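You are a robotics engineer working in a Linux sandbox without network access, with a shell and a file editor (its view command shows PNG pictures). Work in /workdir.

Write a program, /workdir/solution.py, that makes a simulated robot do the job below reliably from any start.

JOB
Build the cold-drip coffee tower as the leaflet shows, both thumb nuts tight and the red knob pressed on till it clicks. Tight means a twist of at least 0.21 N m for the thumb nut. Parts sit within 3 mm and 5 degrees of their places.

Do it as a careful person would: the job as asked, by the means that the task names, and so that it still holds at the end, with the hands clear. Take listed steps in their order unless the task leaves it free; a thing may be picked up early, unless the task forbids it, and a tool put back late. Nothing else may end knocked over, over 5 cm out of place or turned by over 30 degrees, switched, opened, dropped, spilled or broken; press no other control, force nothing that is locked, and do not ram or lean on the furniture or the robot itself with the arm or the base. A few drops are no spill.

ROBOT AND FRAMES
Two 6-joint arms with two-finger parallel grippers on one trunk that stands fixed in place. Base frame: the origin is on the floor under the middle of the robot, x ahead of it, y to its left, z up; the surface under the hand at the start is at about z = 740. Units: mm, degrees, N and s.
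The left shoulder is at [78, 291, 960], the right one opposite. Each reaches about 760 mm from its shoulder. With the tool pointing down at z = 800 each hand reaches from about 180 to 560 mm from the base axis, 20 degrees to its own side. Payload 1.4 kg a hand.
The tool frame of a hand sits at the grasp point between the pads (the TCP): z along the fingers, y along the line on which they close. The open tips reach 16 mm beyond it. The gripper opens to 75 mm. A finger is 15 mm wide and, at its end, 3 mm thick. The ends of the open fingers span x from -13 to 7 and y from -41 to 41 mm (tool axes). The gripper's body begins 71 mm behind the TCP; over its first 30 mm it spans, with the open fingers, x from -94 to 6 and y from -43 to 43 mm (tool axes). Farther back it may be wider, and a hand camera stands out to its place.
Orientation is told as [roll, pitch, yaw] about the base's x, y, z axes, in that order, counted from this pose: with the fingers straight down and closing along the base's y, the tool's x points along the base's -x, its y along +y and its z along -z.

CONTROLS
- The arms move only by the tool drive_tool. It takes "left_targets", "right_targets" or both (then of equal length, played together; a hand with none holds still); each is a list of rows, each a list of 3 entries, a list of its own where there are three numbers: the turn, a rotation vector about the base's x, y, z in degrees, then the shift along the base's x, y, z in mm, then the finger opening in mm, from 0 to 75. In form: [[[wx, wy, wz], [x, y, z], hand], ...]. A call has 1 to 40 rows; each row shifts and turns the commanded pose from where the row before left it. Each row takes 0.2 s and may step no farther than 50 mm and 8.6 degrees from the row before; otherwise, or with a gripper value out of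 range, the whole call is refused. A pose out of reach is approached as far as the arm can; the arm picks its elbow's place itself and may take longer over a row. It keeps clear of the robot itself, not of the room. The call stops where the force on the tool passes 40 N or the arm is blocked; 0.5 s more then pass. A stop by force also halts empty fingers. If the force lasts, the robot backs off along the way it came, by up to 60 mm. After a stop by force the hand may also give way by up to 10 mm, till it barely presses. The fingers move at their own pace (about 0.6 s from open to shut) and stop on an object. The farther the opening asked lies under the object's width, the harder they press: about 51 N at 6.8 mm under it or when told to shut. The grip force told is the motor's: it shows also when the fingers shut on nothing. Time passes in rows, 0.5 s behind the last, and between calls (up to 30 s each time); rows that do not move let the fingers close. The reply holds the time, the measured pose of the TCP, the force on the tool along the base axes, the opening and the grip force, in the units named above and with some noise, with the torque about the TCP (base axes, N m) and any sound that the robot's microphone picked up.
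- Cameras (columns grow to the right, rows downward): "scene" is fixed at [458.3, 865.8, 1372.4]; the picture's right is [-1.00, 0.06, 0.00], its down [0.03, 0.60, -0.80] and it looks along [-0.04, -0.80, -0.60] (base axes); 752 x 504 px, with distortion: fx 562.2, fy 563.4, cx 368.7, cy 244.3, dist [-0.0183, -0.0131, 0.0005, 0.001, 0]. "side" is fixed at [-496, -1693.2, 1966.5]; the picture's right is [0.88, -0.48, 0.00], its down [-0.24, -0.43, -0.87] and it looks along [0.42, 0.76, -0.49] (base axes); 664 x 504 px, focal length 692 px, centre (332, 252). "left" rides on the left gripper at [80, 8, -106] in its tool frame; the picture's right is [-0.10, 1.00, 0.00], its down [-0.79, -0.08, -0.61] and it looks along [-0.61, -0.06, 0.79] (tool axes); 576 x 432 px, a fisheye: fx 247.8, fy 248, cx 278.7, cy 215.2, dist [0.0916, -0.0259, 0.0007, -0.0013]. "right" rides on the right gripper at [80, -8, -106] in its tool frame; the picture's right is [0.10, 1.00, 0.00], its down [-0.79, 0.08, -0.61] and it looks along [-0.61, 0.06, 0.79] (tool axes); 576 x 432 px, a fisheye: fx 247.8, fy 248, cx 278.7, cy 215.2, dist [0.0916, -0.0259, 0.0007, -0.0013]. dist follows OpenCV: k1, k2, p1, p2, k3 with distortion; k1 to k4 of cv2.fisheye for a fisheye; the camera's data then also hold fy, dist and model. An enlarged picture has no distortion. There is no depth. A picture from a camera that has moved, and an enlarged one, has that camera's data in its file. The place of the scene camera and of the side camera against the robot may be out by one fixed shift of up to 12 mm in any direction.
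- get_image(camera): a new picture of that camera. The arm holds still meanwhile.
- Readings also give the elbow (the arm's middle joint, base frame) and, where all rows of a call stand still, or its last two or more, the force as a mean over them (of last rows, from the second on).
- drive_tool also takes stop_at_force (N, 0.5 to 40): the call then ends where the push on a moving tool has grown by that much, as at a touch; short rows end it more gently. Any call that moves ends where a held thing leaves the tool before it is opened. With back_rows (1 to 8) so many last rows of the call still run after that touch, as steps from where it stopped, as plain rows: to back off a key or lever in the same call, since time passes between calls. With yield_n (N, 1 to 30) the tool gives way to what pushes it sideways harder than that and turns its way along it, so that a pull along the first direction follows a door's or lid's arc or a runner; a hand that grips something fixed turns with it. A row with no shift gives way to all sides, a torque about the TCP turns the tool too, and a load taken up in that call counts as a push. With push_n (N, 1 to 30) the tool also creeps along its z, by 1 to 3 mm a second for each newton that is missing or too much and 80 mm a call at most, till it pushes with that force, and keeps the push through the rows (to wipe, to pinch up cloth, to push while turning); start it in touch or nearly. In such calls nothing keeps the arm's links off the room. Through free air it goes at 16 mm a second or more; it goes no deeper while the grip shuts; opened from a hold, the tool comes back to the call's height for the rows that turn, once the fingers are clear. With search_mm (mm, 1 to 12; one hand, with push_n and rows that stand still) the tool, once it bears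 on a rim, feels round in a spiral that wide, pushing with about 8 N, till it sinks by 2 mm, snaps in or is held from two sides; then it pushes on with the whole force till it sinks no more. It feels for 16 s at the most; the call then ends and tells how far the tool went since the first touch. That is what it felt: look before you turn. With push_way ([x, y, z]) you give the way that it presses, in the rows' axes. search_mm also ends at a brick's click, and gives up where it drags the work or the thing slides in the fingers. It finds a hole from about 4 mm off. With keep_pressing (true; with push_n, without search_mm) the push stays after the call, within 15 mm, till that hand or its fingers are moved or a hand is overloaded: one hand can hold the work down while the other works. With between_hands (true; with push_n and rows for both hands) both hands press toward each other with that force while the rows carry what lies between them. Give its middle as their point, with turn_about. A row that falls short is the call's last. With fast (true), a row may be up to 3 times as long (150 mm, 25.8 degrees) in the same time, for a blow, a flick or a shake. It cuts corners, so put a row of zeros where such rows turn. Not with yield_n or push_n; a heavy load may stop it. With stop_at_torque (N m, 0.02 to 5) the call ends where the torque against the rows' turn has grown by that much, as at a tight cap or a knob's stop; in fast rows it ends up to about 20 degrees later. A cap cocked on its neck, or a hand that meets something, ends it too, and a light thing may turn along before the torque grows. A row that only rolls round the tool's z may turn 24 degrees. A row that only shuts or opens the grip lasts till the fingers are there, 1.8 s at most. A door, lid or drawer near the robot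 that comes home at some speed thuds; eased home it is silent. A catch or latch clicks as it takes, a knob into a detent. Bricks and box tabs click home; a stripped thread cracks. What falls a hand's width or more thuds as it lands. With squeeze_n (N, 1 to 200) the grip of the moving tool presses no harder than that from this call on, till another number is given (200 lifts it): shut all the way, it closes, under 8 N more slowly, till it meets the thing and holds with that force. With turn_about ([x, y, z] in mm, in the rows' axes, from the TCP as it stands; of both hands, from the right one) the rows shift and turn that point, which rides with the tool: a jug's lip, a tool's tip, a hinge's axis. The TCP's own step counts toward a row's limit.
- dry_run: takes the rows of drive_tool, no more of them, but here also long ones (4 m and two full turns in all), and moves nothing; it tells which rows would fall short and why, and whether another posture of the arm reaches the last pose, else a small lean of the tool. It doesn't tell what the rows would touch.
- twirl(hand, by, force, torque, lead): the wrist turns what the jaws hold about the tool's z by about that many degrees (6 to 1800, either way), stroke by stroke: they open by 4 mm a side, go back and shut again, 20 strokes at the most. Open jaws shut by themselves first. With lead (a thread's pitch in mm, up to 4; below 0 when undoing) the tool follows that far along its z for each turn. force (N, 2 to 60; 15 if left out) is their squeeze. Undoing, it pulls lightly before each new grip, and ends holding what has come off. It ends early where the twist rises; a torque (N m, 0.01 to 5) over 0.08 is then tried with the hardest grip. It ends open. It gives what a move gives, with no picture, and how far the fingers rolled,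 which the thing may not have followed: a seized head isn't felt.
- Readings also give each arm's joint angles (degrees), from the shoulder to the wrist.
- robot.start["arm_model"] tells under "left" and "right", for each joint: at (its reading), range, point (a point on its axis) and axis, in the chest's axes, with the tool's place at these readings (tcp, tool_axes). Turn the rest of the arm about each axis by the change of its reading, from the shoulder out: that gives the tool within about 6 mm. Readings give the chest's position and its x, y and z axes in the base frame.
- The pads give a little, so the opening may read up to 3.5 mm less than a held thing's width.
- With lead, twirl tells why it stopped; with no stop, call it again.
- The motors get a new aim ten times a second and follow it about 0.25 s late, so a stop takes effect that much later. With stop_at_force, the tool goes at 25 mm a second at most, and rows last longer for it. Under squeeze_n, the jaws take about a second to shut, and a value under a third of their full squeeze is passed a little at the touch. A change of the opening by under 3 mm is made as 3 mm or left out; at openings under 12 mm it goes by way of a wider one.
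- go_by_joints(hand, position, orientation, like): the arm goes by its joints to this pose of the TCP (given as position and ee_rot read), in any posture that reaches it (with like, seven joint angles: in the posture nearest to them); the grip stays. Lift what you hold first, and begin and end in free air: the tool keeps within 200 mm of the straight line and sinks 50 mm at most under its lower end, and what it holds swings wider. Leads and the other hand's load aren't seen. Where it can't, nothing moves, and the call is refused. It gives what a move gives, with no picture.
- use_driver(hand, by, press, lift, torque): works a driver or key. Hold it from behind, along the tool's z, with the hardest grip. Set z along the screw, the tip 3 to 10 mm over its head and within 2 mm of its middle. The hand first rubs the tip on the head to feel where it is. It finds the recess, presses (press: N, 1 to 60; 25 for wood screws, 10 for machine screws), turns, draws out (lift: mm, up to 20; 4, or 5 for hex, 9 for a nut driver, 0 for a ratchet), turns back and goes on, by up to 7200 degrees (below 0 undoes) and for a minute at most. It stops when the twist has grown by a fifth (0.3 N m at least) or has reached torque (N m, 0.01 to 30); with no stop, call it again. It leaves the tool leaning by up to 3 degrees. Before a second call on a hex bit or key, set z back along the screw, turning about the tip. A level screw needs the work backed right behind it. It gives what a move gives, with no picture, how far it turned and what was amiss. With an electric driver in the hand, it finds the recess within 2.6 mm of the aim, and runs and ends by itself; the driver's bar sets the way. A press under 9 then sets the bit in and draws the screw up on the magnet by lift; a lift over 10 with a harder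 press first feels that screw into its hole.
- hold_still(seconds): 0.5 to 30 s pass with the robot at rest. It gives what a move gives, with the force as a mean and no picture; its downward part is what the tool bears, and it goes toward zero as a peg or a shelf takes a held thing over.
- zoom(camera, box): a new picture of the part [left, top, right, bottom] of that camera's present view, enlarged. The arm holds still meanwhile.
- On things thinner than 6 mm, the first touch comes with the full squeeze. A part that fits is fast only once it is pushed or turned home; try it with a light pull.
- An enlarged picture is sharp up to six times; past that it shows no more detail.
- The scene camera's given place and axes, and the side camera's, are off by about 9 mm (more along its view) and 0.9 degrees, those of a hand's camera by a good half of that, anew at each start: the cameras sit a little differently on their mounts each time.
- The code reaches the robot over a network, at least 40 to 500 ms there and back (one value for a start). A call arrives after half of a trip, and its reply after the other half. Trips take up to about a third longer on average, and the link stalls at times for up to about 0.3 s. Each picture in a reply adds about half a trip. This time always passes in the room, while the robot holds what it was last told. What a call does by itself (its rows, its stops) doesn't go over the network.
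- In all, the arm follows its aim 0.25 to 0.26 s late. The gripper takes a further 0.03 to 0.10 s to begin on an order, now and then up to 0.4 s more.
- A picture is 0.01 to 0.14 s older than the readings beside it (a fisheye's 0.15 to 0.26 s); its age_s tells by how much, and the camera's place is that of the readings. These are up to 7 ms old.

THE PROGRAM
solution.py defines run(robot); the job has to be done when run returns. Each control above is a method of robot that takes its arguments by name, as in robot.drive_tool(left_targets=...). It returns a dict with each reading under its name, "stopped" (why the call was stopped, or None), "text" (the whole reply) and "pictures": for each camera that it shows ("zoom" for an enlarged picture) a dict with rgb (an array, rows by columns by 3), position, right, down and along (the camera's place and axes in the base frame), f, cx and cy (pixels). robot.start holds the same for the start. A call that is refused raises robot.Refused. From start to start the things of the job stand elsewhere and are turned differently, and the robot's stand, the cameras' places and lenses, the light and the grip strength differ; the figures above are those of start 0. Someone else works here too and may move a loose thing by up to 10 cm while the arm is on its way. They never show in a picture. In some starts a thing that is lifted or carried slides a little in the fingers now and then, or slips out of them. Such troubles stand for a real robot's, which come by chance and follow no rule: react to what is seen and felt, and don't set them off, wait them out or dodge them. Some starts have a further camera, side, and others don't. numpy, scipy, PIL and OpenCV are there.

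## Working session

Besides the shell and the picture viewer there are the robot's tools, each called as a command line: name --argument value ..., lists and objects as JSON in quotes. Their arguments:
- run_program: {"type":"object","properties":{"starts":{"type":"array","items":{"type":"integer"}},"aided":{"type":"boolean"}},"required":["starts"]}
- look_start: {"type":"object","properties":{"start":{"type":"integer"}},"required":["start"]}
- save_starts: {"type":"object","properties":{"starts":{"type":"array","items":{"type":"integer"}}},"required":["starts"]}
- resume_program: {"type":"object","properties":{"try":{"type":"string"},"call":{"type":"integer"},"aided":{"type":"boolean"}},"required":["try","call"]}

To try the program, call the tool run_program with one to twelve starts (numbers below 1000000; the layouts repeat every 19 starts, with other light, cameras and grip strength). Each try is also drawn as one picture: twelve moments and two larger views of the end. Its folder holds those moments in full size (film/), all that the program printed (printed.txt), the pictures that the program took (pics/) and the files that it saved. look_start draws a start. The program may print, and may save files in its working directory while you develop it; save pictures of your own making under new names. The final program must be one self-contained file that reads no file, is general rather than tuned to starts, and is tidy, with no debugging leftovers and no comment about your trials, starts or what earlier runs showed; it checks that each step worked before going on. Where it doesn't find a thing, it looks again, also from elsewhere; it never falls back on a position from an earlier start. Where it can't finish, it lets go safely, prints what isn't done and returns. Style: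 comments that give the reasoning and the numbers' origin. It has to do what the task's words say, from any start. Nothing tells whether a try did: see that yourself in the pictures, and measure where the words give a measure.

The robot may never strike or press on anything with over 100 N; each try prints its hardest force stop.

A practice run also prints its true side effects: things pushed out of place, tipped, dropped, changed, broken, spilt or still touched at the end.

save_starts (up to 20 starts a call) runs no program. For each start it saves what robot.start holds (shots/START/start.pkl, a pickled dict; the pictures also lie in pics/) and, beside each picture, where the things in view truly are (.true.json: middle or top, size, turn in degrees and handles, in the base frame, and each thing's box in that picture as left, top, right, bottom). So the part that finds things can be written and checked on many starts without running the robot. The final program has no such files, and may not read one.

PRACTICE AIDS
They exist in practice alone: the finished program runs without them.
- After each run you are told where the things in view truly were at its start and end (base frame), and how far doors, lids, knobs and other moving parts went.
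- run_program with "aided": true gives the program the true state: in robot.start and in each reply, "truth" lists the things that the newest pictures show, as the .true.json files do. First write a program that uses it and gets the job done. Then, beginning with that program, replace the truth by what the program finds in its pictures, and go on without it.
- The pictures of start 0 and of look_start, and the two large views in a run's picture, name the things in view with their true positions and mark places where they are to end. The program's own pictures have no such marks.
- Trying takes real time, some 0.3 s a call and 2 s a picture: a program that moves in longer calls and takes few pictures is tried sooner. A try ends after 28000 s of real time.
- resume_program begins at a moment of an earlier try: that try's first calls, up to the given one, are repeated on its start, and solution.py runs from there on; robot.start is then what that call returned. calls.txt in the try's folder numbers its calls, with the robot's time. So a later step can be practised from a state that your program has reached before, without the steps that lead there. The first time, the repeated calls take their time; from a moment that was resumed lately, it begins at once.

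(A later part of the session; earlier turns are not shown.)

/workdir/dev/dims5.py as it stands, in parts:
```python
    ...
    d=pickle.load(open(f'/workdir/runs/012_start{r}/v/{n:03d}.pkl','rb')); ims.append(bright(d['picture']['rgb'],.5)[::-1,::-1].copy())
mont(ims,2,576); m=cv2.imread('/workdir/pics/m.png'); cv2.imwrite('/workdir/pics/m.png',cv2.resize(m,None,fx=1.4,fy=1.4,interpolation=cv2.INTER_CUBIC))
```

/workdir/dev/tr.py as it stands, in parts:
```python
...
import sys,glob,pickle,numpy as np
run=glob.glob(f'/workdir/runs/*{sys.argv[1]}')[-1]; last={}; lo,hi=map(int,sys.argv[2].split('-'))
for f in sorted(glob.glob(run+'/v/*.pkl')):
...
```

run_program --starts '[1000,1001,1002,1003,1004,1005,1006,1007,1008,1009]'

```text
start 1000: the program ran to its end; ended at 2923 s after 1501 calls; force stops 0; side effects: none; picture: runs/044_start1000/film.png
truly, at the start (base frame, mm): dripper base middle [580.0, -5.0, 852.0], turned -175.0 degrees; long spacer middle [542.0, 353.0, 800.0], turned -84.0 degrees; short spacer middle [552.0, 253.0, 785.0], turned -84.0 degrees; walnut shelf middle [447.0, 229.0, 746.0], turned -90.0 degrees; long spacer middle [547.0, 303.0, 800.0], turned -84.0 degrees; short spacer middle [558.0, 204.0, 785.0], turned -84.0 degrees; walnut shelf middle [344.0, 163.0, 746.0], turned 83.0 degrees; coffee carafe middle [507.0, -116.0, 777.0], turned 13.0 degrees; filter cup middle [388.0, -146.0, 773.0], turned 153.0 degrees; mesh filter middle [331.0, -441.0, 754.0], turned -19.0 degrees; shower disc middle [312.0, -48.0, 748.0], turned -161.0 degrees; seat collar middle [422.0, -246.0, 748.0], turned 74.0 degrees; water reservoir middle [314.0, -259.0, 779.0], turned -163.0 degrees; valve rod middle [563.0,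 154.0, 799.0], turned -84.0 degrees; reservoir lid middle [401.0, 19.0, 748.0], turned -67.0 degrees; thumb nut middle [310.0, 327.0, 747.0], turned -176.0 degrees
truly, at the end (base frame, mm): dripper base middle [299.0, -1.0, 852.0], turned -94.0 degrees; long spacer middle [295.0, -63.0, 808.0], turned -145.0 degrees; short spacer middle [304.0, 60.0, 905.0], turned -129.0 degrees; walnut shelf middle [299.0, -2.0, 946.0], turned -94.0 degrees; long spacer middle [304.0, 61.0, 808.0], turned 152.0 degrees; short spacer middle [294.0, -63.0, 905.0], turned -131.0 degrees; walnut shelf middle [299.0, -2.0, 864.0], turned 86.0 degrees; coffee carafe middle [299.0, -2.0, 795.0], turned 102.0 degrees; filter cup middle [300.0, -1.0, 877.0], turned -135.0 degrees; mesh filter middle [300.0, 0.0, 887.0], turned 84.0 degrees; shower disc middle [301.0, -1.0, 911.0], turned 167.0 degrees; seat collar middle [299.0, -2.0, 953.0], turned 151.0 degrees; water reservoir middle [299.0, -2.0, 977.0], turned -149.0 degrees; valve rod middle [300.0, -2.0, 991.0], turned -111.0 degrees; reservoir lid middle [300.0, -1.0, 1017.0], turned -32.0 degrees; thumb nut middle [303.0, 61.0, 959.0], turned 21.0 degrees

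start 1001: the program ran to its end; ended at 2797 s after 1274 calls; force stops 0; side effects: none; picture: runs/044_start1001/film.png
truly, at the start (base frame, mm): dripper base middle [527.0, 103.0, 852.0], turned 21.0 degrees; long spacer middle [495.0, 426.0, 800.0], turned -83.0 degrees; short spacer middle [508.0, 327.0, 785.0], turned -83.0 degrees; walnut shelf middle [695.0, 197.0, 746.0], turned -84.0 degrees; long spacer middle [501.0, 377.0, 800.0], turned -83.0 degrees; short spacer middle [514.0, 277.0, 785.0], turned -83.0 degrees; walnut shelf middle [297.0, 287.0, 746.0], turned -100.0 degrees; coffee carafe middle [291.0, 48.0, 777.0], turned -54.0 degrees; filter cup middle [511.0, -83.0, 773.0], turned 129.0 degrees; mesh filter middle [395.0, -39.0, 754.0], turned -158.0 degrees; shower disc middle [370.0, -126.0, 748.0], turned 113.0 degrees; seat collar middle [443.0, -247.0, 748.0], turned 1.0 degrees; water reservoir middle [333.0, -377.0, 779.0], turned -178.0 degrees; valve rod middle [520.0, 228.0, 799.0], turned -83.0 degrees; reservoir lid middle [329.0, 139.0, 748.0], turned -159.0 degrees; thumb nut middle [377.0, 397.0, 747.0], turned 85.0 degrees
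truly, at the end (base frame, mm): dripper base middle [289.0, 1.0, 852.0], turned 86.0 degrees; long spacer middle [293.0, 62.0, 808.0], turned 169.0 degrees; short spacer middle [285.0, -61.0, 905.0], turned -134.0 degrees; walnut shelf middle [289.0, 1.0, 946.0], turned -94.0 degrees; long spacer middle [285.0, -61.0, 808.0], turned -166.0 degrees; short spacer middle [292.0, 62.0, 905.0], turned -132.0 degrees; walnut shelf middle [289.0, 1.0, 864.0], turned 87.0 degrees; coffee carafe middle [289.0, 0.0, 795.0], turned 158.0 degrees; filter cup middle [290.0, 1.0, 877.0], turned -172.0 degrees; mesh filter middle [290.0, 1.0, 887.0], turned -131.0 degrees; shower disc middle [290.0, 1.0, 911.0], turned 92.0 degrees; seat collar middle [289.0, 1.0, 953.0], turned 42.0 degrees; water reservoir middle [290.0, 0.0, 977.0], turned -103.0 degrees; valve rod middle [290.0, 1.0, 991.0], turned -112.0 degrees; reservoir lid middle [290.0, 1.0, 1017.0], turned -176.0 degrees; thumb nut middle [293.0, 63.0, 959.0], turned -31.0 degrees

start 1002: the program ran to its end; ended at 2152 s after 1162 calls; force stops 0; side effects: none; picture: runs/044_start1002/film.png
truly, at the start (base frame, mm): dripper base middle [290.0, 71.0, 852.0], turned -172.0 degrees; long spacer middle [570.0, 347.0, 800.0], turned -107.0 degrees; short spacer middle [541.0, 251.0, 785.0], turned -107.0 degrees; walnut shelf middle [391.0, 236.0, 746.0], turned -85.0 degrees; long spacer middle [556.0, 299.0, 800.0], turned -107.0 degrees; short spacer middle [526.0, 203.0, 785.0], turned -107.0 degrees; walnut shelf middle [287.0, 290.0, 746.0], turned 95.0 degrees; coffee carafe middle [390.0, -118.0, 777.0], turned 20.0 degrees; filter cup middle [452.0, 51.0, 773.0], turned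 -86.0 degrees; mesh filter middle [530.0, 68.0, 754.0], turned -5.0 degrees; shower disc middle [217.0, -229.0, 748.0], turned 105.0 degrees; seat collar middle [399.0, -206.0, 748.0], turned -23.0 degrees; water reservoir middle [459.0, -376.0, 779.0], turned -27.0 degrees; valve rod middle [511.0, 155.0, 799.0], turned -107.0 degrees; reservoir lid middle [252.0, -64.0, 748.0], turned 53.0 degrees; thumb nut middle [437.0, 361.0, 747.0], turned 4.0 degrees
truly, at the end (base frame, mm): dripper base middle [299.0, -1.0, 852.0], turned -97.0 degrees; long spacer middle [292.0, -62.0, 808.0], turned -175.0 degrees; short spacer middle [291.0, -62.0, 905.0], turned -179.0 degrees; walnut shelf middle [299.0, -1.0, 864.0], turned -97.0 degrees; long spacer middle [307.0, 61.0, 808.0], turned 152.0 degrees; short spacer middle [307.0, 61.0, 905.0], turned -143.0 degrees; walnut shelf middle [299.0, 0.0, 946.0], turned 83.0 degrees; coffee carafe middle [299.0, 0.0, 795.0], turned -16.0 degrees; filter cup middle [299.0, -1.0, 877.0], turned -151.0 degrees; mesh filter middle [299.0, -2.0, 887.0], turned -39.0 degrees; shower disc middle [298.0, -1.0, 911.0], turned -148.0 degrees; seat collar middle [300.0, 0.0, 953.0], turned 0.0 degrees; water reservoir middle [300.0, 1.0, 977.0], turned 30.0 degrees; valve rod middle [301.0, 1.0, 991.0], turned -125.0 degrees; reservoir lid middle [301.0, 1.0, 1017.0], turned -7.0 degrees; thumb nut middle [307.0, 61.0, 959.0], turned 17.0 degrees

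start 1003: the program ran to its end; ended at 2218 s after 1216 calls; force stops 0; side effects: none; picture: runs/044_start1003/film.png
truly, at the start (base frame, mm): dripper base middle [365.0, 100.0, 852.0], turned -98.0 degrees; long spacer middle [492.0, 425.0, 800.0], turned -90.0 degrees; short spacer middle [492.0, 325.0, 785.0], turned -90.0 degrees; walnut shelf middle [327.0, 282.0, 746.0], turned 148.0 degrees; long spacer middle [492.0, 375.0, 800.0], turned -90.0 degrees; short spacer middle [492.0, 275.0, 785.0], turned -90.0 degrees; walnut shelf middle [647.0, 214.0, 746.0], turned -69.0 degrees; coffee carafe middle [211.0, -25.0, 777.0], turned 166.0 degrees; filter cup middle [306.0, -63.0, 773.0], turned 146.0 degrees; mesh filter middle [496.0, 133.0, 754.0], turned 102.0 degrees; shower disc middle [367.0, -161.0, 748.0], turned 0.0 degrees; seat collar middle [418.0, -258.0, 748.0], turned -78.0 degrees; water reservoir middle [440.0, -72.0, 779.0], turned -15.0 degrees; valve rod middle [492.0, 225.0, 799.0], turned -90.0 degrees; reservoir lid middle [284.0, -310.0, 748.0], turned 64.0 degrees; thumb nut middle [232.0, 57.0, 747.0], turned 166.0 degrees
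truly, at the end (base frame, mm): dripper base middle [290.0, -1.0, 852.0], turned -90.0 degrees; long spacer middle [290.0, -63.0, 808.0], turned -177.0 degrees; short spacer middle [289.0, -63.0, 905.0], turned -156.0 degrees; walnut shelf middle [290.0, -1.0, 864.0], turned 90.0 degrees; long spacer middle [290.0, 61.0, 808.0], turned 159.0 degrees; short spacer middle [290.0, 61.0, 905.0], turned -146.0 degrees; walnut shelf middle [289.0, 0.0, 946.0], turned -90.0 degrees; coffee carafe middle [290.0, 0.0, 795.0], turned 161.0 degrees; filter cup middle [291.0, -1.0, 877.0], turned 126.0 degrees; mesh filter middle [292.0, -2.0, 887.0], turned 53.0 degrees; shower disc middle [291.0, -1.0, 911.0], turned 25.0 degrees; seat collar middle [290.0, 0.0, 953.0], turned -40.0 degrees; water reservoir middle [291.0, 0.0, 977.0], turned 14.0 degrees; valve rod middle [291.0, 0.0, 991.0], turned -133.0 degrees; reservoir lid middle [291.0, 0.0, 1017.0], turned -175.0 degrees; thumb nut middle [290.0, -63.0, 959.0], turned 119.0 degrees

start 1004: the program ran to its end; ended at 3189 s after 1700 calls; force stops 0; side effects: none; picture: runs/044_start1004/film.png
truly, at the start (base frame, mm): dripper base middle [431.0, 72.0, 852.0], turned -96.0 degrees; long spacer middle [517.0, 417.0, 800.0], turned -66.0 degrees; short spacer middle [558.0, 326.0, 785.0], turned -66.0 degrees; walnut shelf middle [597.0, 123.0, 746.0], turned 17.0 degrees; long spacer middle [537.0, 372.0, 800.0], turned -66.0 degrees; short spacer middle [578.0, 280.0, 785.0], turned -66.0 degrees; walnut shelf middle [272.0, 126.0, 746.0], turned 103.0 degrees; coffee carafe middle [393.0, -346.0, 777.0], turned 177.0 degrees; filter cup middle [499.0, -260.0, 773.0], turned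 134.0 degrees; mesh filter middle [431.0, -60.0, 754.0], turned -84.0 degrees; shower disc middle [507.0, -142.0, 748.0], turned 176.0 degrees; seat collar middle [405.0, -161.0, 748.0], turned -138.0 degrees; water reservoir middle [485.0, -383.0, 779.0], turned -142.0 degrees; valve rod middle [599.0, 235.0, 799.0], turned -66.0 degrees; reservoir lid middle [275.0, -46.0, 748.0], turned 64.0 degrees; thumb nut middle [323.0, 298.0, 747.0], turned -28.0 degrees
truly, at the end (base frame, mm): dripper base middle [301.0, -3.0, 852.0], turned -98.0 degrees; long spacer middle [310.0, 58.0, 808.0], turned -169.0 degrees; short spacer middle [310.0, 58.0, 905.0], turned -128.0 degrees; walnut shelf middle [301.0, -3.0, 946.0], turned -99.0 degrees; long spacer middle [292.0, -65.0, 808.0], turned -17.0 degrees; short spacer middle [292.0, -65.0, 905.0], turned -144.0 degrees; walnut shelf middle [301.0, -3.0, 864.0], turned 81.0 degrees; coffee carafe middle [302.0, -3.0, 795.0], turned 178.0 degrees; filter cup middle [300.0, -4.0, 877.0], turned -151.0 degrees; mesh filter middle [301.0, -4.0, 887.0], turned -115.0 degrees; shower disc middle [300.0, -3.0, 911.0], turned -155.0 degrees; seat collar middle [302.0, -3.0, 953.0], turned -144.0 degrees; water reservoir middle [303.0, -3.0, 977.0], turned -84.0 degrees; valve rod middle [303.0, -2.0, 991.0], turned -109.0 degrees; reservoir lid middle [304.0, -2.0, 1017.0], turned 36.0 degrees; thumb nut middle [310.0, 58.0, 959.0], turned -26.0 degrees

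start 1005: the program ran to its end; ended at 2398 s after 1308 calls; force stops 0; side effects: none; picture: runs/044_start1005/film.png
truly, at the start (base frame, mm): dripper base middle [437.0, -130.0, 852.0], turned -90.0 degrees; long spacer middle [544.0, 189.0, 800.0], turned -72.0 degrees; short spacer middle [574.0, 94.0, 785.0], turned -72.0 degrees; walnut shelf middle [424.0, 92.0, 746.0], turned -92.0 degrees; long spacer middle [559.0, 142.0, 800.0], turned -72.0 degrees; short spacer middle [590.0, 46.0, 785.0], turned -72.0 degrees; walnut shelf middle [295.0, 130.0, 746.0], turned 112.0 degrees; coffee carafe middle [536.0, -363.0, 777.0], turned -19.0 degrees; filter cup middle [543.0, -183.0, 773.0], turned -26.0 degrees; mesh filter middle [629.0, -76.0, 754.0], turned 5.0 degrees; shower disc middle [453.0, -419.0, 748.0], turned -98.0 degrees; seat collar middle [435.0, -531.0, 748.0], turned 101.0 degrees; water reservoir middle [336.0, -253.0, 779.0], turned 1.0 degrees; valve rod middle [605.0, -1.0, 799.0], turned -72.0 degrees; reservoir lid middle [332.0, -377.0, 748.0], turned 24.0 degrees; thumb nut middle [288.0, -98.0, 747.0], turned 127.0 degrees
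truly, at the end (base frame, mm): dripper base middle [288.0, -3.0, 852.0], turned -87.0 degrees; long spacer middle [292.0, -65.0, 808.0], turned -121.0 degrees; short spacer middle [285.0, 59.0, 905.0], turned -88.0 degrees; walnut shelf middle [288.0, -3.0, 864.0], turned -87.0 degrees; long spacer middle [285.0, 59.0, 808.0], turned -46.0 degrees; short spacer middle [291.0, -65.0, 905.0], turned -103.0 degrees; walnut shelf middle [288.0, -3.0, 946.0], turned 93.0 degrees; coffee carafe middle [287.0, -3.0, 795.0], turned -5.0 degrees; filter cup middle [287.0, -3.0, 877.0], turned 48.0 degrees; mesh filter middle [287.0, -2.0, 887.0], turned 48.0 degrees; shower disc middle [287.0, -2.0, 911.0], turned -24.0 degrees; seat collar middle [288.0, -2.0, 953.0], turned -167.0 degrees; water reservoir middle [289.0, -2.0, 977.0], turned 18.0 degrees; valve rod middle [289.0, -2.0, 991.0], turned -97.0 degrees; reservoir lid middle [289.0, -1.0, 1017.0], turned 113.0 degrees; thumb nut middle [291.0, -65.0, 959.0], turned -22.0 degrees

start 1006: the program ran to its end; ended at 2737 s after 1380 calls; force stops 0; side effects: none; picture: runs/044_start1006/film.png
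truly, at the start (base frame, mm): dripper base middle [398.0, -16.0, 852.0], turned -22.0 degrees; long spacer middle [480.0, 334.0, 800.0], turned -92.0 degrees; short spacer middle [476.0, 234.0, 785.0], turned -92.0 degrees; walnut shelf middle [561.0, 102.0, 746.0], turned 87.0 degrees; long spacer middle [478.0, 284.0, 800.0], turned -92.0 degrees; short spacer middle [474.0, 184.0, 785.0], turned -92.0 degrees; walnut shelf middle [291.0, 181.0, 746.0], turned -123.0 degrees; coffee carafe middle [411.0, -367.0, 777.0], turned -62.0 degrees; filter cup middle [576.0, -47.0, 773.0], turned 67.0 degrees; mesh filter middle [353.0, -177.0, 754.0], turned 70.0 degrees; shower disc middle [342.0, -268.0, 748.0], turned 31.0 degrees; seat collar middle [242.0, -264.0, 748.0], turned 161.0 degrees; water reservoir middle [356.0, -499.0, 779.0], turned -156.0 degrees; valve rod middle [472.0, 134.0, 799.0], turned -92.0 degrees; reservoir lid middle [246.0, -128.0, 748.0], turned -78.0 degrees; thumb nut middle [402.0, 199.0, 747.0], turned -121.0 degrees
truly, at the end (base frame, mm): dripper base middle [306.0, 0.0, 852.0], turned -91.0 degrees; long spacer middle [304.0, -62.0, 808.0], turned -162.0 degrees; short spacer middle [307.0, 62.0, 905.0], turned -144.0 degrees; walnut shelf middle [305.0, 1.0, 946.0], turned 89.0 degrees; long spacer middle [308.0, 63.0, 808.0], turned -82.0 degrees; short spacer middle [304.0, -62.0, 905.0], turned -132.0 degrees; walnut shelf middle [306.0, 1.0, 864.0], turned -92.0 degrees; coffee carafe middle [305.0, 1.0, 795.0], turned -49.0 degrees; filter cup middle [305.0, 1.0, 877.0], turned 138.0 degrees; mesh filter middle [304.0, 2.0, 887.0], turned 97.0 degrees; shower disc middle [305.0, 2.0, 911.0], turned 42.0 degrees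; seat collar middle [306.0, 1.0, 953.0], turned 89.0 degrees; water reservoir middle [356.0, -499.0, 779.0], turned -156.0 degrees; valve rod middle [473.0, 135.0, 799.0], turned -93.0 degrees; reservoir lid middle [246.0, -134.0, 748.0], turned -82.0 degrees; thumb nut middle [307.0, 62.0, 959.0], turned -92.0 degrees
Stopped: the nut is out of reach. Not done: nut 2, reservoir, valve, lid, knob.

start 1007: the program ran to its end; ended at 4038 s after 1629 calls; force stops 0; side effects: none; picture: runs/044_start1007/film.png
truly, at the start (base frame, mm): dripper base middle [381.0, 41.0, 852.0], turned -92.0 degrees; long spacer middle [570.0, 311.0, 800.0], turned -67.0 degrees; short spacer middle [609.0, 219.0, 785.0], turned -67.0 degrees; walnut shelf middle [433.0, 332.0, 746.0], turned -93.0 degrees; long spacer middle [589.0, 265.0, 800.0], turned -67.0 degrees; short spacer middle [628.0, 173.0, 785.0], turned -67.0 degrees; walnut shelf middle [212.0, 304.0, 746.0], turned 80.0 degrees; coffee carafe middle [263.0, 16.0, 777.0], turned 3.0 degrees; filter cup middle [350.0, -361.0, 773.0], turned -100.0 degrees; mesh filter middle [255.0, -249.0, 754.0], turned -115.0 degrees; shower disc middle [488.0, -273.0, 748.0], turned -101.0 degrees; seat collar middle [476.0, -358.0, 748.0], turned -3.0 degrees; water reservoir middle [442.0, -139.0, 779.0], turned -32.0 degrees; valve rod middle [648.0, 127.0, 799.0], turned -67.0 degrees; reservoir lid middle [339.0, -104.0, 748.0], turned 123.0 degrees; thumb nut middle [660.0, 437.0, 747.0], turned 158.0 degrees
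truly, at the end (base frame, mm): dripper base middle [309.0, -11.0, 852.0], turned -96.0 degrees; long spacer middle [315.0, 51.0, 808.0], turned -146.0 degrees; short spacer middle [316.0, 51.0, 905.0], turned -103.0 degrees; walnut shelf middle [309.0, -11.0, 864.0], turned 84.0 degrees; long spacer middle [302.0, -73.0, 808.0], turned -132.0 degrees; short spacer middle [302.0, -73.0, 905.0], turned -119.0 degrees; walnut shelf middle [308.0, -10.0, 946.0], turned 84.0 degrees; coffee carafe middle [308.0, -10.0, 795.0], turned -155.0 degrees; filter cup middle [308.0, -11.0, 877.0], turned 14.0 degrees; mesh filter middle [308.0, -10.0, 887.0], turned -136.0 degrees; shower disc middle [308.0, -11.0, 911.0], turned -118.0 degrees; seat collar middle [309.0, -11.0, 953.0], turned 35.0 degrees; water reservoir middle [310.0, -10.0, 977.0], turned -19.0 degrees; valve rod middle [310.0, -11.0, 991.0], turned -97.0 degrees; reservoir lid middle [310.0, -10.0, 1017.0], turned 131.0 degrees; thumb nut middle [302.0, -72.0, 959.0], turned -111.0 degrees

start 1008: the program ran to its end; ended at 1975 s after 1115 calls; force stops 0; side effects: none; picture: runs/044_start1008/film.png
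truly, at the start (base frame, mm): dripper base middle [388.0, -67.0, 852.0], turned 94.0 degrees; long spacer middle [688.0, 201.0, 800.0], turned -106.0 degrees; short spacer middle [660.0, 105.0, 785.0], turned -106.0 degrees; walnut shelf middle [485.0, 146.0, 746.0], turned -89.0 degrees; long spacer middle [674.0, 153.0, 800.0], turned -106.0 degrees; short spacer middle [646.0, 57.0, 785.0], turned -106.0 degrees; walnut shelf middle [359.0, 214.0, 746.0], turned -94.0 degrees; coffee carafe middle [522.0, -110.0, 777.0], turned 167.0 degrees; filter cup middle [535.0, -292.0, 773.0], turned -86.0 degrees; mesh filter middle [490.0, -208.0, 754.0], turned 55.0 degrees; shower disc middle [271.0, -357.0, 748.0], turned 27.0 degrees; seat collar middle [391.0, -324.0, 748.0], turned 128.0 degrees; water reservoir middle [501.0, -464.0, 779.0], turned 177.0 degrees; valve rod middle [632.0, 9.0, 799.0], turned -106.0 degrees; reservoir lid middle [390.0, -225.0, 748.0], turned 79.0 degrees; thumb nut middle [288.0, -19.0, 747.0], turned -8.0 degrees
truly, at the end (base frame, mm): dripper base middle [317.0, 0.0, 852.0], turned 92.0 degrees; long spacer middle [320.0, -62.0, 808.0], turned -157.0 degrees; short spacer middle [314.0, 62.0, 905.0], turned -141.0 degrees; walnut shelf middle [317.0, -1.0, 864.0], turned -88.0 degrees; long spacer middle [314.0, 62.0, 808.0], turned 169.0 degrees; short spacer middle [319.0, -62.0, 905.0], turned -140.0 degrees; walnut shelf middle [317.0, 0.0, 946.0], turned -88.0 degrees; coffee carafe middle [316.0, 0.0, 795.0], turned 132.0 degrees; filter cup middle [318.0, 0.0, 877.0], turned 1.0 degrees; mesh filter middle [318.0, 1.0, 887.0], turned 96.0 degrees; shower disc middle [318.0, 0.0, 911.0], turned 172.0 degrees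; seat collar middle [317.0, 0.0, 953.0], turned 169.0 degrees; water reservoir middle [318.0, 1.0, 977.0], turned -122.0 degrees; valve rod middle [318.0, 1.0, 991.0], turned -118.0 degrees; reservoir lid middle [318.0, 2.0, 1017.0], turned 123.0 degrees; thumb nut middle [320.0, -62.0, 959.0], turned -97.0 degrees

start 1009: the program ran to its end; ended at 2028 s after 1140 calls; force stops 0; side effects: none; picture: runs/044_start1009/film.png
truly, at the start (base frame, mm): dripper base middle [395.0, 35.0, 852.0], turned -51.0 degrees; long spacer middle [497.0, 378.0, 800.0], turned -94.0 degrees; short spacer middle [491.0, 279.0, 785.0], turned -94.0 degrees; walnut shelf middle [402.0, 236.0, 746.0], turned -91.0 degrees; long spacer middle [494.0, 329.0, 800.0], turned -94.0 degrees; short spacer middle [488.0, 229.0, 785.0], turned -94.0 degrees; walnut shelf middle [240.0, 265.0, 746.0], turned 65.0 degrees; coffee carafe middle [560.0, -16.0, 777.0], turned 155.0 degrees; filter cup middle [466.0, -162.0, 773.0], turned -111.0 degrees; mesh filter middle [370.0, -267.0, 754.0], turned 126.0 degrees; shower disc middle [269.0, -316.0, 748.0], turned -87.0 degrees; seat collar middle [452.0, -247.0, 748.0], turned -99.0 degrees; water reservoir middle [424.0, -401.0, 779.0], turned 89.0 degrees; valve rod middle [485.0, 179.0, 799.0], turned -94.0 degrees; reservoir lid middle [278.0, -140.0, 748.0], turned -154.0 degrees; thumb nut middle [566.0, 160.0, 747.0], turned -114.0 degrees
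truly, at the end (base frame, mm): dripper base middle [295.0, -5.0, 852.0], turned -99.0 degrees; long spacer middle [285.0, -66.0, 808.0], turned 178.0 degrees; short spacer middle [305.0, 56.0, 905.0], turned -151.0 degrees; walnut shelf middle [295.0, -4.0, 864.0], turned -100.0 degrees; long spacer middle [305.0, 56.0, 808.0], turned 165.0 degrees; short spacer middle [285.0, -66.0, 905.0], turned -151.0 degrees; walnut shelf middle [295.0, -5.0, 946.0], turned -100.0 degrees; coffee carafe middle [295.0, -6.0, 795.0], turned 174.0 degrees; filter cup middle [295.0, -3.0, 877.0], turned -49.0 degrees; mesh filter middle [295.0, -2.0, 887.0], turned 175.0 degrees; shower disc middle [294.0, -3.0, 911.0], turned 36.0 degrees; seat collar middle [295.0, -4.0, 953.0], turned -65.0 degrees; water reservoir middle [295.0, -3.0, 977.0], turned 149.0 degrees; valve rod middle [296.0, -3.0, 991.0], turned -121.0 degrees; reservoir lid middle [296.0, -3.0, 1017.0], turned 161.0 degrees; thumb nut middle [305.0, 56.0, 959.0], turned 162.0 degrees
```

View /workdir/runs/044_start1006/film.png

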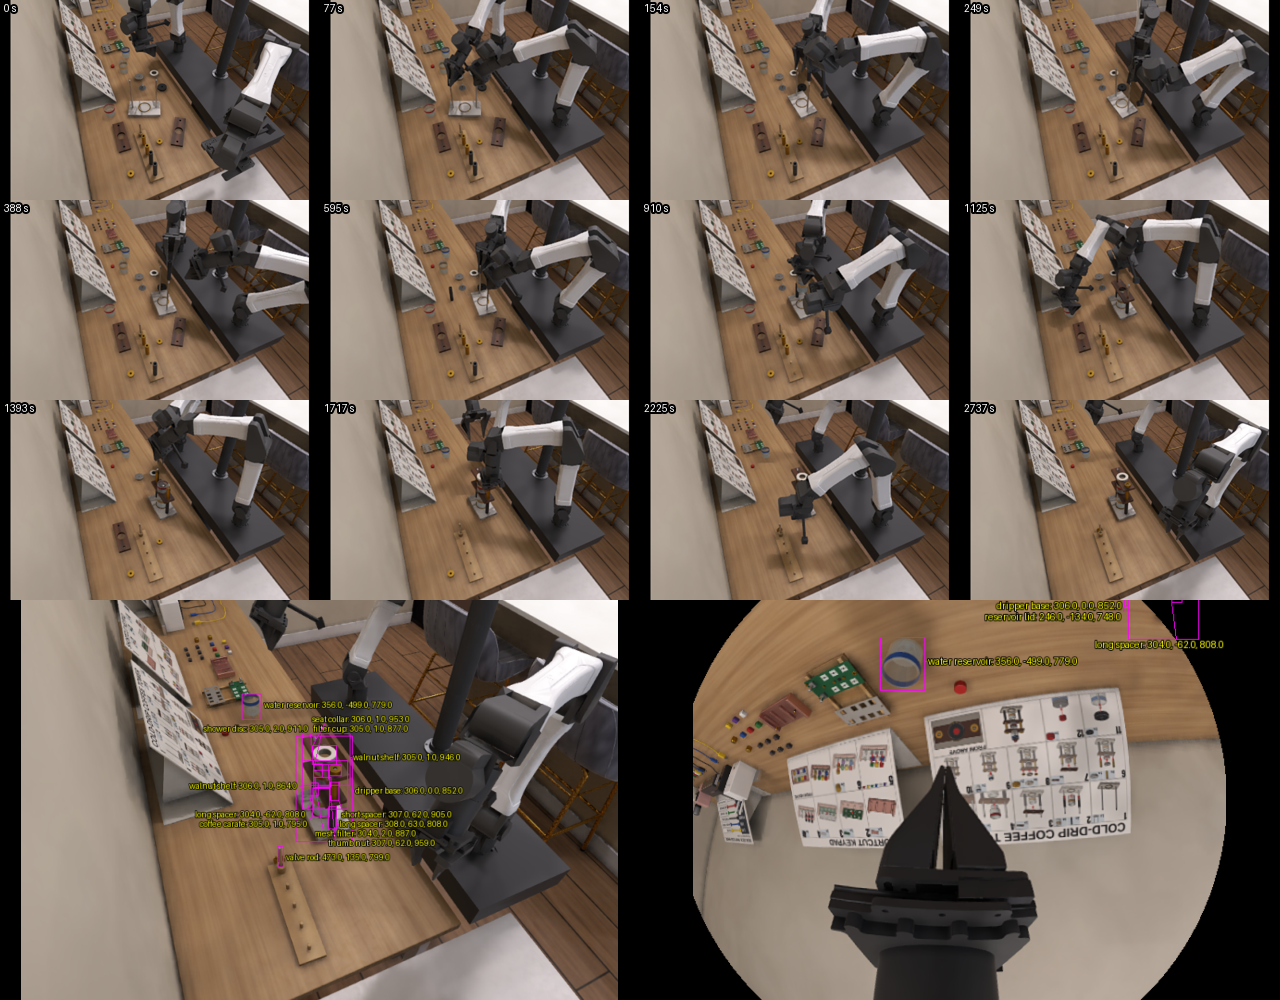

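```bash
cd /workdir; ls runs/044_start1006 runs/044_start1006/film; ls runs/044_start1006/pics | wc -l; head -5 runs/044_start1006/calls.txt | cut -c1-300; tail -5 runs/044_start1006/calls.txt | cut -c1-300; du -sh runs; df -h /workdir | tail -1
```

```text
runs/044_start1006:
calls.txt
film
film.png
pics
printed.txt
solution.py

runs/044_start1006/film:
00_0s.png
01_77s.png
02_154s.png
03_249s.png
04_388s.png
05_595s.png
06_910s.png
07_1125s.png
08_1393s.png
09_1717s.png
10_2225s.png
11_2737s.png
916
1 2.2 s drive_tool
2 2.4 s zoom
3 2.8 s zoom
4 5.0 s drive_tool
5 5.2 s zoom
1376 2712.6 s zoom
1377 2720.4 s drive_tool
1378 2728.5 s drive_tool
1379 2728.7 s zoom
1380 2736.8 s drive_tool
43G	runs
/dev/vda        252G   45G   37G  55% /
```

```bash
cd /workdir; du -s runs/* | sort -n | awk '{split($2,a,"_"); s[a[1]]+=$1} END{for(k in s) print k, int(s[k]/1000)}' | sort | tr '\n' ';'; for d in runs/0{0,1,2}* runs/03[0-8]*; do rm -rf $d/pics $d/v/*.pkl; done; df -h /workdir | tail -1; cd runs/044_start1006; ls pics | grep png | tail -60 | tr '\n' ' '; awk '$2>2150' calls.txt | cut -c1-120 | awk '{printf "%s %s %s; ", $1,$2,$4}'
```

```text
runs/002 6;runs/003 9;runs/004 6;runs/005 35;runs/006 21;runs/007 92;runs/008 8;runs/009 11;runs/010 11;runs/011 81;runs/012 390;runs/013 119;runs/014 478;runs/015 57;runs/016 198;runs/017 186;runs/018 353;runs/019 6;runs/020 6;runs/021 459;runs/022 18;runs/023 184;runs/024 12;runs/025 180;runs/026 39;runs/027 44;runs/028 1659;runs/029 6;runs/030 7;runs/031 1509;runs/032 10681;runs/033 7;runs/034 10;runs/036 27;runs/037 12631;runs/038 195;runs/039 6898;runs/040 67;runs/041 61;runs/042 115;runs/043 6033;runs/044 1782;/dev/vda        252G   29G   53G  36% /
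782_zoom.png 783_zoom.png 791_zoom.png 792_zoom.png 795_zoom.png 798_zoom.png 805_zoom.png 806_zoom.png 809_zoom.png 810_zoom.png 815_zoom.png 816_zoom.png 824_zoom.png 825_zoom.png 830_zoom.png 833_zoom.png 840_zoom.png 841_zoom.png 844_zoom.png 845_zoom.png 849_zoom.png 850_zoom.png 864_zoom.png 865_zoom.png 869_zoom.png 872_zoom.png 882_zoom.png 883_zoom.png 886_zoom.png 887_zoom.png 894_zoom.png 895_zoom.png 910_zoom.png 911_zoom.png 914_zoom.png 916_zoom.png 925_zoom.png 926_zoom.png 929_zoom.png 930_zoom.png 933_zoom.png 934_zoom.png 940_zoom.png 941_zoom.png 944_zoom.png 950_zoom.png 961_zoom.png 962_zoom.png 965_zoom.png 966_zoom.png 973_zoom.png 974_zoom.png 976_zoom.png 977_zoom.png 984_zoom.png 985_zoom.png 991_zoom.png 992_zoom.png 995_zoom.png 998_zoom.png 1207 2153.2 drive_tool; 1208 2158.6 drive_tool; 1209 2158.8 zoom; 1210 2164.5 drive_tool; 1211 2170.0 drive_tool; 1212 2170.3 zoom; 1213 2176.1 drive_tool; 1214 2180.5 drive_tool; 1215 2180.6 zoom; 1216 2185.9 drive_tool; 1217 2186.1 zoom; 1218 2190.6 drive_tool; 1219 2195.0 drive_tool; 1220 2195.1 zoom; 1221 2199.7 drive_tool; 1222 2199.8 zoom; 1223 2204.3 drive_tool; 1224 2208.0 drive_tool; 1225 2208.2 zoom; 1226 2212.0 drive_tool; 1227 2212.1 zoom; 1228 2216.4 drive_tool; 1229 2222.2 drive_tool; 1230 2222.4 zoom; 1231 2224.8 drive_tool; 1232 2225.0 zoom; 1233 2231.1 drive_tool; 1234 2238.4 drive_tool; 1235 2238.6 zoom; 1236 2245.8 drive_tool; 1237 2254.9 drive_tool; 1238 2255.2 zoom; 1239 2264.0 drive_tool; 1240 2268.9 drive_tool; 1241 2269.1 zoom; 1242 2272.9 drive_tool; 1243 2273.1 zoom; 1244 2276.9 drive_tool; 1245 2277.1 zoom; 1246 2280.2 drive_tool; 1247 2280.3 zoom; 1248 2285.1 drive_tool; 1249 2292.6 drive_tool; 1250 2292.7 zoom; 1251 2300.4 drive_tool; 1252 2308.1 drive_tool; 1253 2308.2 zoom; 1254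 2317.0 drive_tool; 1255 2317.1 zoom; 1256 2320.6 drive_tool; 1257 2320.8 zoom; 1258 2325.9 drive_tool; 1259 2331.7 drive_tool; 1260 2331.8 zoom; 1261 2335.3 drive_tool; 1262 2335.5 zoom; 1263 2341.7 drive_tool; 1264 2350.0 drive_tool; 1265 2350.1 zoom; 1266 2358.9 drive_tool; 1267 2366.2 drive_tool; 1268 2366.4 zoom; 1269 2373.8 drive_tool; 1270 2378.6 drive_tool; 1271 2378.8 zoom; 1272 2382.3 drive_tool; 1273 2382.4 zoom; 1274 2387.5 drive_tool; 1275 2394.6 drive_tool; 1276 2394.7 zoom; 1277 2401.8 drive_tool; 1278 2408.9 drive_tool; 1279 2409.1 zoom; 1280 2416.2 drive_tool; 1281 2420.5 drive_tool; 1282 2420.7 zoom; 1283 2423.3 drive_tool; 1284 2423.4 zoom; 1285 2428.2 drive_tool; 1286 2428.4 zoom; 1287 2436.4 drive_tool; 1288 2436.6 zoom; 1289 2443.2 drive_tool; 1290 2443.4 zoom; 1291 2451.0 drive_tool; 1292 2451.2 zoom; 1293 2455.9 drive_tool; 1294 2456.1 zoom; 1295 2463.0 drive_tool; 1296 2463.1 zoom; 1297 2467.9 drive_tool; 1298 2468.0 zoom; 1299 2473.9 drive_tool; 1300 2474.1 zoom; 1301 2480.0 drive_tool; 1302 2486.2 drive_tool; 1303 2486.4 zoom; 1304 2491.2 drive_tool; 1305 2491.3 zoom; 1306 2496.6 drive_tool; 1307 2502.4 drive_tool; 1308 2502.6 zoom; 1309 2504.9 drive_tool; 1310 2505.1 zoom; 1311 2510.6 drive_tool; 1312 2510.7 zoom; 1313 2515.0 drive_tool; 1314 2515.2 zoom; 1315 2519.1 drive_tool; 1316 2519.3 zoom; 1317 2522.9 drive_tool; 1318 2523.1 zoom; 1319 2529.7 drive_tool; 1320 2535.5 drive_tool; 1321 2535.7 zoom; 1322 2540.5 drive_tool; 1323 2540.7 zoom; 1324 2546.4 drive_tool; 1325 2551.9 drive_tool; 1326 2552.1 zoom; 1327 2558.0 drive_tool; 1328 2561.7 drive_tool; 1329 2561.9 zoom; 1330 2568.2 drive_tool; 1331 2568.4 zoom; 1332 2572.7 drive_tool; 1333 2572.9 zoom; 1334 2577.9 drive_tool; 1335 2578.1 zoom; 1336 2582.6 drive_tool; 1337 2582.7 zoom; 1338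 2587.1 drive_tool; 1339 2595.3 drive_tool; 1340 2595.5 zoom; 1341 2604.7 drive_tool; 1342 2606.6 drive_tool; 1343 2613.9 drive_tool; 1344 2614.0 zoom; 1345 2621.4 drive_tool; 1346 2628.0 drive_tool; 1347 2628.2 zoom; 1348 2631.5 drive_tool; 1349 2631.6 zoom; 1350 2637.8 drive_tool; 1351 2642.8 drive_tool; 1352 2643.0 zoom; 1353 2646.5 drive_tool; 1354 2646.7 zoom; 1355 2652.8 drive_tool; 1356 2652.9 zoom; 1357 2657.2 drive_tool; 1358 2657.4 zoom; 1359 2661.5 drive_tool; 1360 2667.5 drive_tool; 1361 2667.7 zoom; 1362 2671.2 drive_tool; 1363 2671.3 zoom; 1364 2677.6 drive_tool; 1365 2682.3 drive_tool; 1366 2682.5 zoom; 1367 2686.0 drive_tool; 1368 2686.2 zoom; 1369 2691.4 drive_tool; 1370 2696.0 drive_tool; 1371 2696.2 zoom; 1372 2699.2 drive_tool; 1373 2699.4 zoom; 1374 2704.4 drive_tool; 1375 2712.4 drive_tool; 1376 2712.6 zoom; 1377 2720.4 drive_tool; 1378 2728.5 drive_tool; 1379 2728.7 zoom; 1380 2736.8 drive_tool; 
```

```bash
cd /workdir; cat > dev/pv.py <<'EOF'
"""pv.py RUN first last [stride] [size]: montage of a run's own pictures by call number"""
import sys,glob,cv2,numpy as np
d=glob.glob(f'/workdir/runs/*{sys.argv[1]}')[-1]; a,b=int(sys.argv[2]),int(sys.argv[3]); st=int(sys.argv[4]) if len(sys.argv)>4 else 1; S=int(sys.argv[5]) if len(sys.argv)>5 else 220
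fs=sorted((int(f.split('/')[-1].split('_')[0]),f) for f in glob.glob(d+'/pics/*.png')); fs=[x for x in fs if a<=x[0]<=b][::st]
ims=[]
for n,f in fs:
    im=cv2.resize((255*(cv2.imread(f)/255.)**.7).astype(np.uint8)[::-1,::-1],(S,S),interpolation=cv2.INTER_AREA); cv2.putText(im,str(n),(3,14),0,.5,(0,255,255),1,cv2.LINE_AA); ims.append(im)
C=1320//S; ims+=[np.zeros_like(ims[0])]*(-len(ims)%C)
cv2.imwrite('/workdir/pics/m.png',np.vstack([np.hstack(ims[i:i+C]) for i in range(0,len(ims),C)]))
EOF
python3 dev/pv.py 044_start1006 1130 1240; python3 - <<'EOF'
import cv2
im=cv2.imread('/workdir/runs/044_start1006/film/11_2737s.png'); print(im.shape); cv2.imwrite('/workdir/pics/n.png',cv2.resize(im,None,fx=1.6,fy=1.6))
EOF
```

```text
(400, 640, 3)
```

View /workdir/pics/m.png

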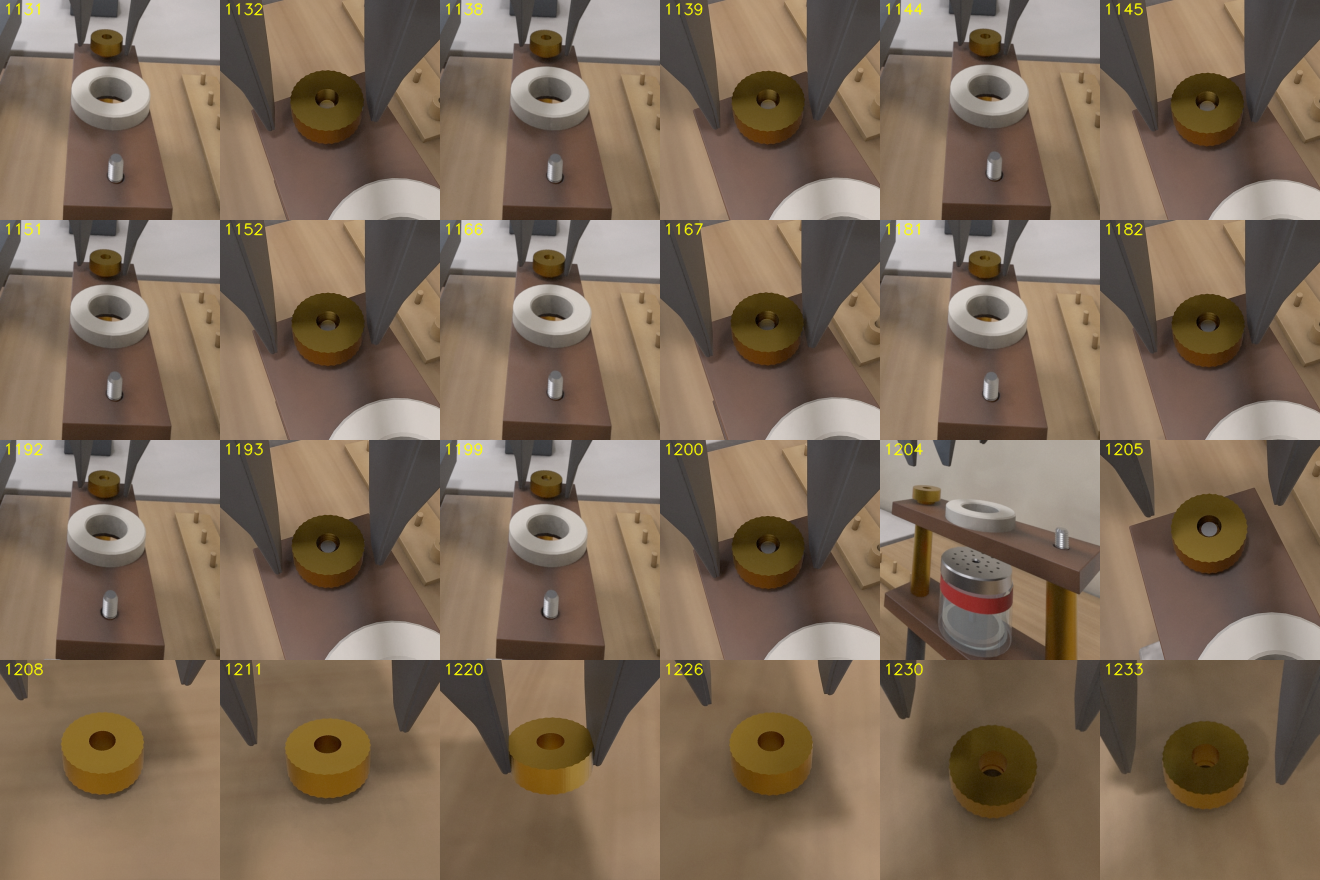

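```bash
cd /workdir; python3 dev/pv.py 044_start1006 1234 1600 1 165; ls runs/044_start1006/pics | grep png | sort -n | tail -3; sed -n 1130,1210p runs/044_start1006/calls.txt | awk '{printf "%s %s %s; ", $1,$2,$4}'
```

```text
1443_zoom.png
1446_zoom.png
1449_zoom.png
1130 1972.5 drive_tool; 1131 1975.2 drive_tool; 1132 1977.8 drive_tool; 1133 1979.1 drive_tool; 1134 1981.0 drive_tool; 1135 1981.1 zoom; 1136 1981.5 zoom; 1137 1982.9 drive_tool; 1138 1984.2 drive_tool; 1139 1990.2 drive_tool; 1140 1990.3 zoom; 1141 1991.2 zoom; 1142 2001.2 drive_tool; 1143 2002.6 drive_tool; 1144 2002.8 zoom; 1145 2005.1 drive_tool; 1146 2005.2 zoom; 1147 2006.7 drive_tool; 1148 2007.9 drive_tool; 1149 2009.2 drive_tool; 1150 2010.8 drive_tool; 1151 2012.1 drive_tool; 1152 2014.0 drive_tool; 1153 2015.8 drive_tool; 1154 2021.8 drive_tool; 1155 2022.0 zoom; 1156 2023.4 drive_tool; 1157 2025.5 drive_tool; 1158 2027.3 drive_tool; 1159 2028.8 drive_tool; 1160 2030.2 drive_tool; 1161 2030.4 zoom; 1162 2037.1 drive_tool; 1163 2044.3 drive_tool; 1164 2046.0 drive_tool; 1165 2046.1 zoom; 1166 2047.5 drive_tool; 1167 2049.7 drive_tool; 1168 2049.8 zoom; 1169 2051.2 drive_tool; 1170 2052.5 drive_tool; 1171 2053.8 drive_tool; 1172 2055.6 drive_tool; 1173 2056.9 drive_tool; 1174 2058.7 drive_tool; 1175 2060.6 drive_tool; 1176 2064.2 drive_tool; 1177 2067.0 drive_tool; 1178 2067.1 zoom; 1179 2073.2 drive_tool; 1180 2078.2 drive_tool; 1181 2078.4 zoom; 1182 2081.9 drive_tool; 1183 2082.1 zoom; 1184 2088.0 drive_tool; 1185 2093.6 drive_tool; 1186 2093.7 zoom; 1187 2098.6 drive_tool; 1188 2098.8 zoom; 1189 2103.3 drive_tool; 1190 2103.5 zoom; 1191 2107.3 drive_tool; 1192 2107.5 zoom; 1193 2111.7 drive_tool; 1194 2111.8 zoom; 1195 2115.7 drive_tool; 1196 2115.8 zoom; 1197 2121.4 drive_tool; 1198 2126.6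 drive_tool; 1199 2126.7 zoom; 1200 2130.5 drive_tool; 1201 2130.8 zoom; 1202 2134.3 drive_tool; 1203 2134.4 zoom; 1204 2141.0 drive_tool; 1205 2146.8 drive_tool; 1206 2146.9 zoom; 1207 2153.2 drive_tool; 1208 2158.6 drive_tool; 1209 2158.8 zoom; 1210 2164.5 drive_tool; 
```

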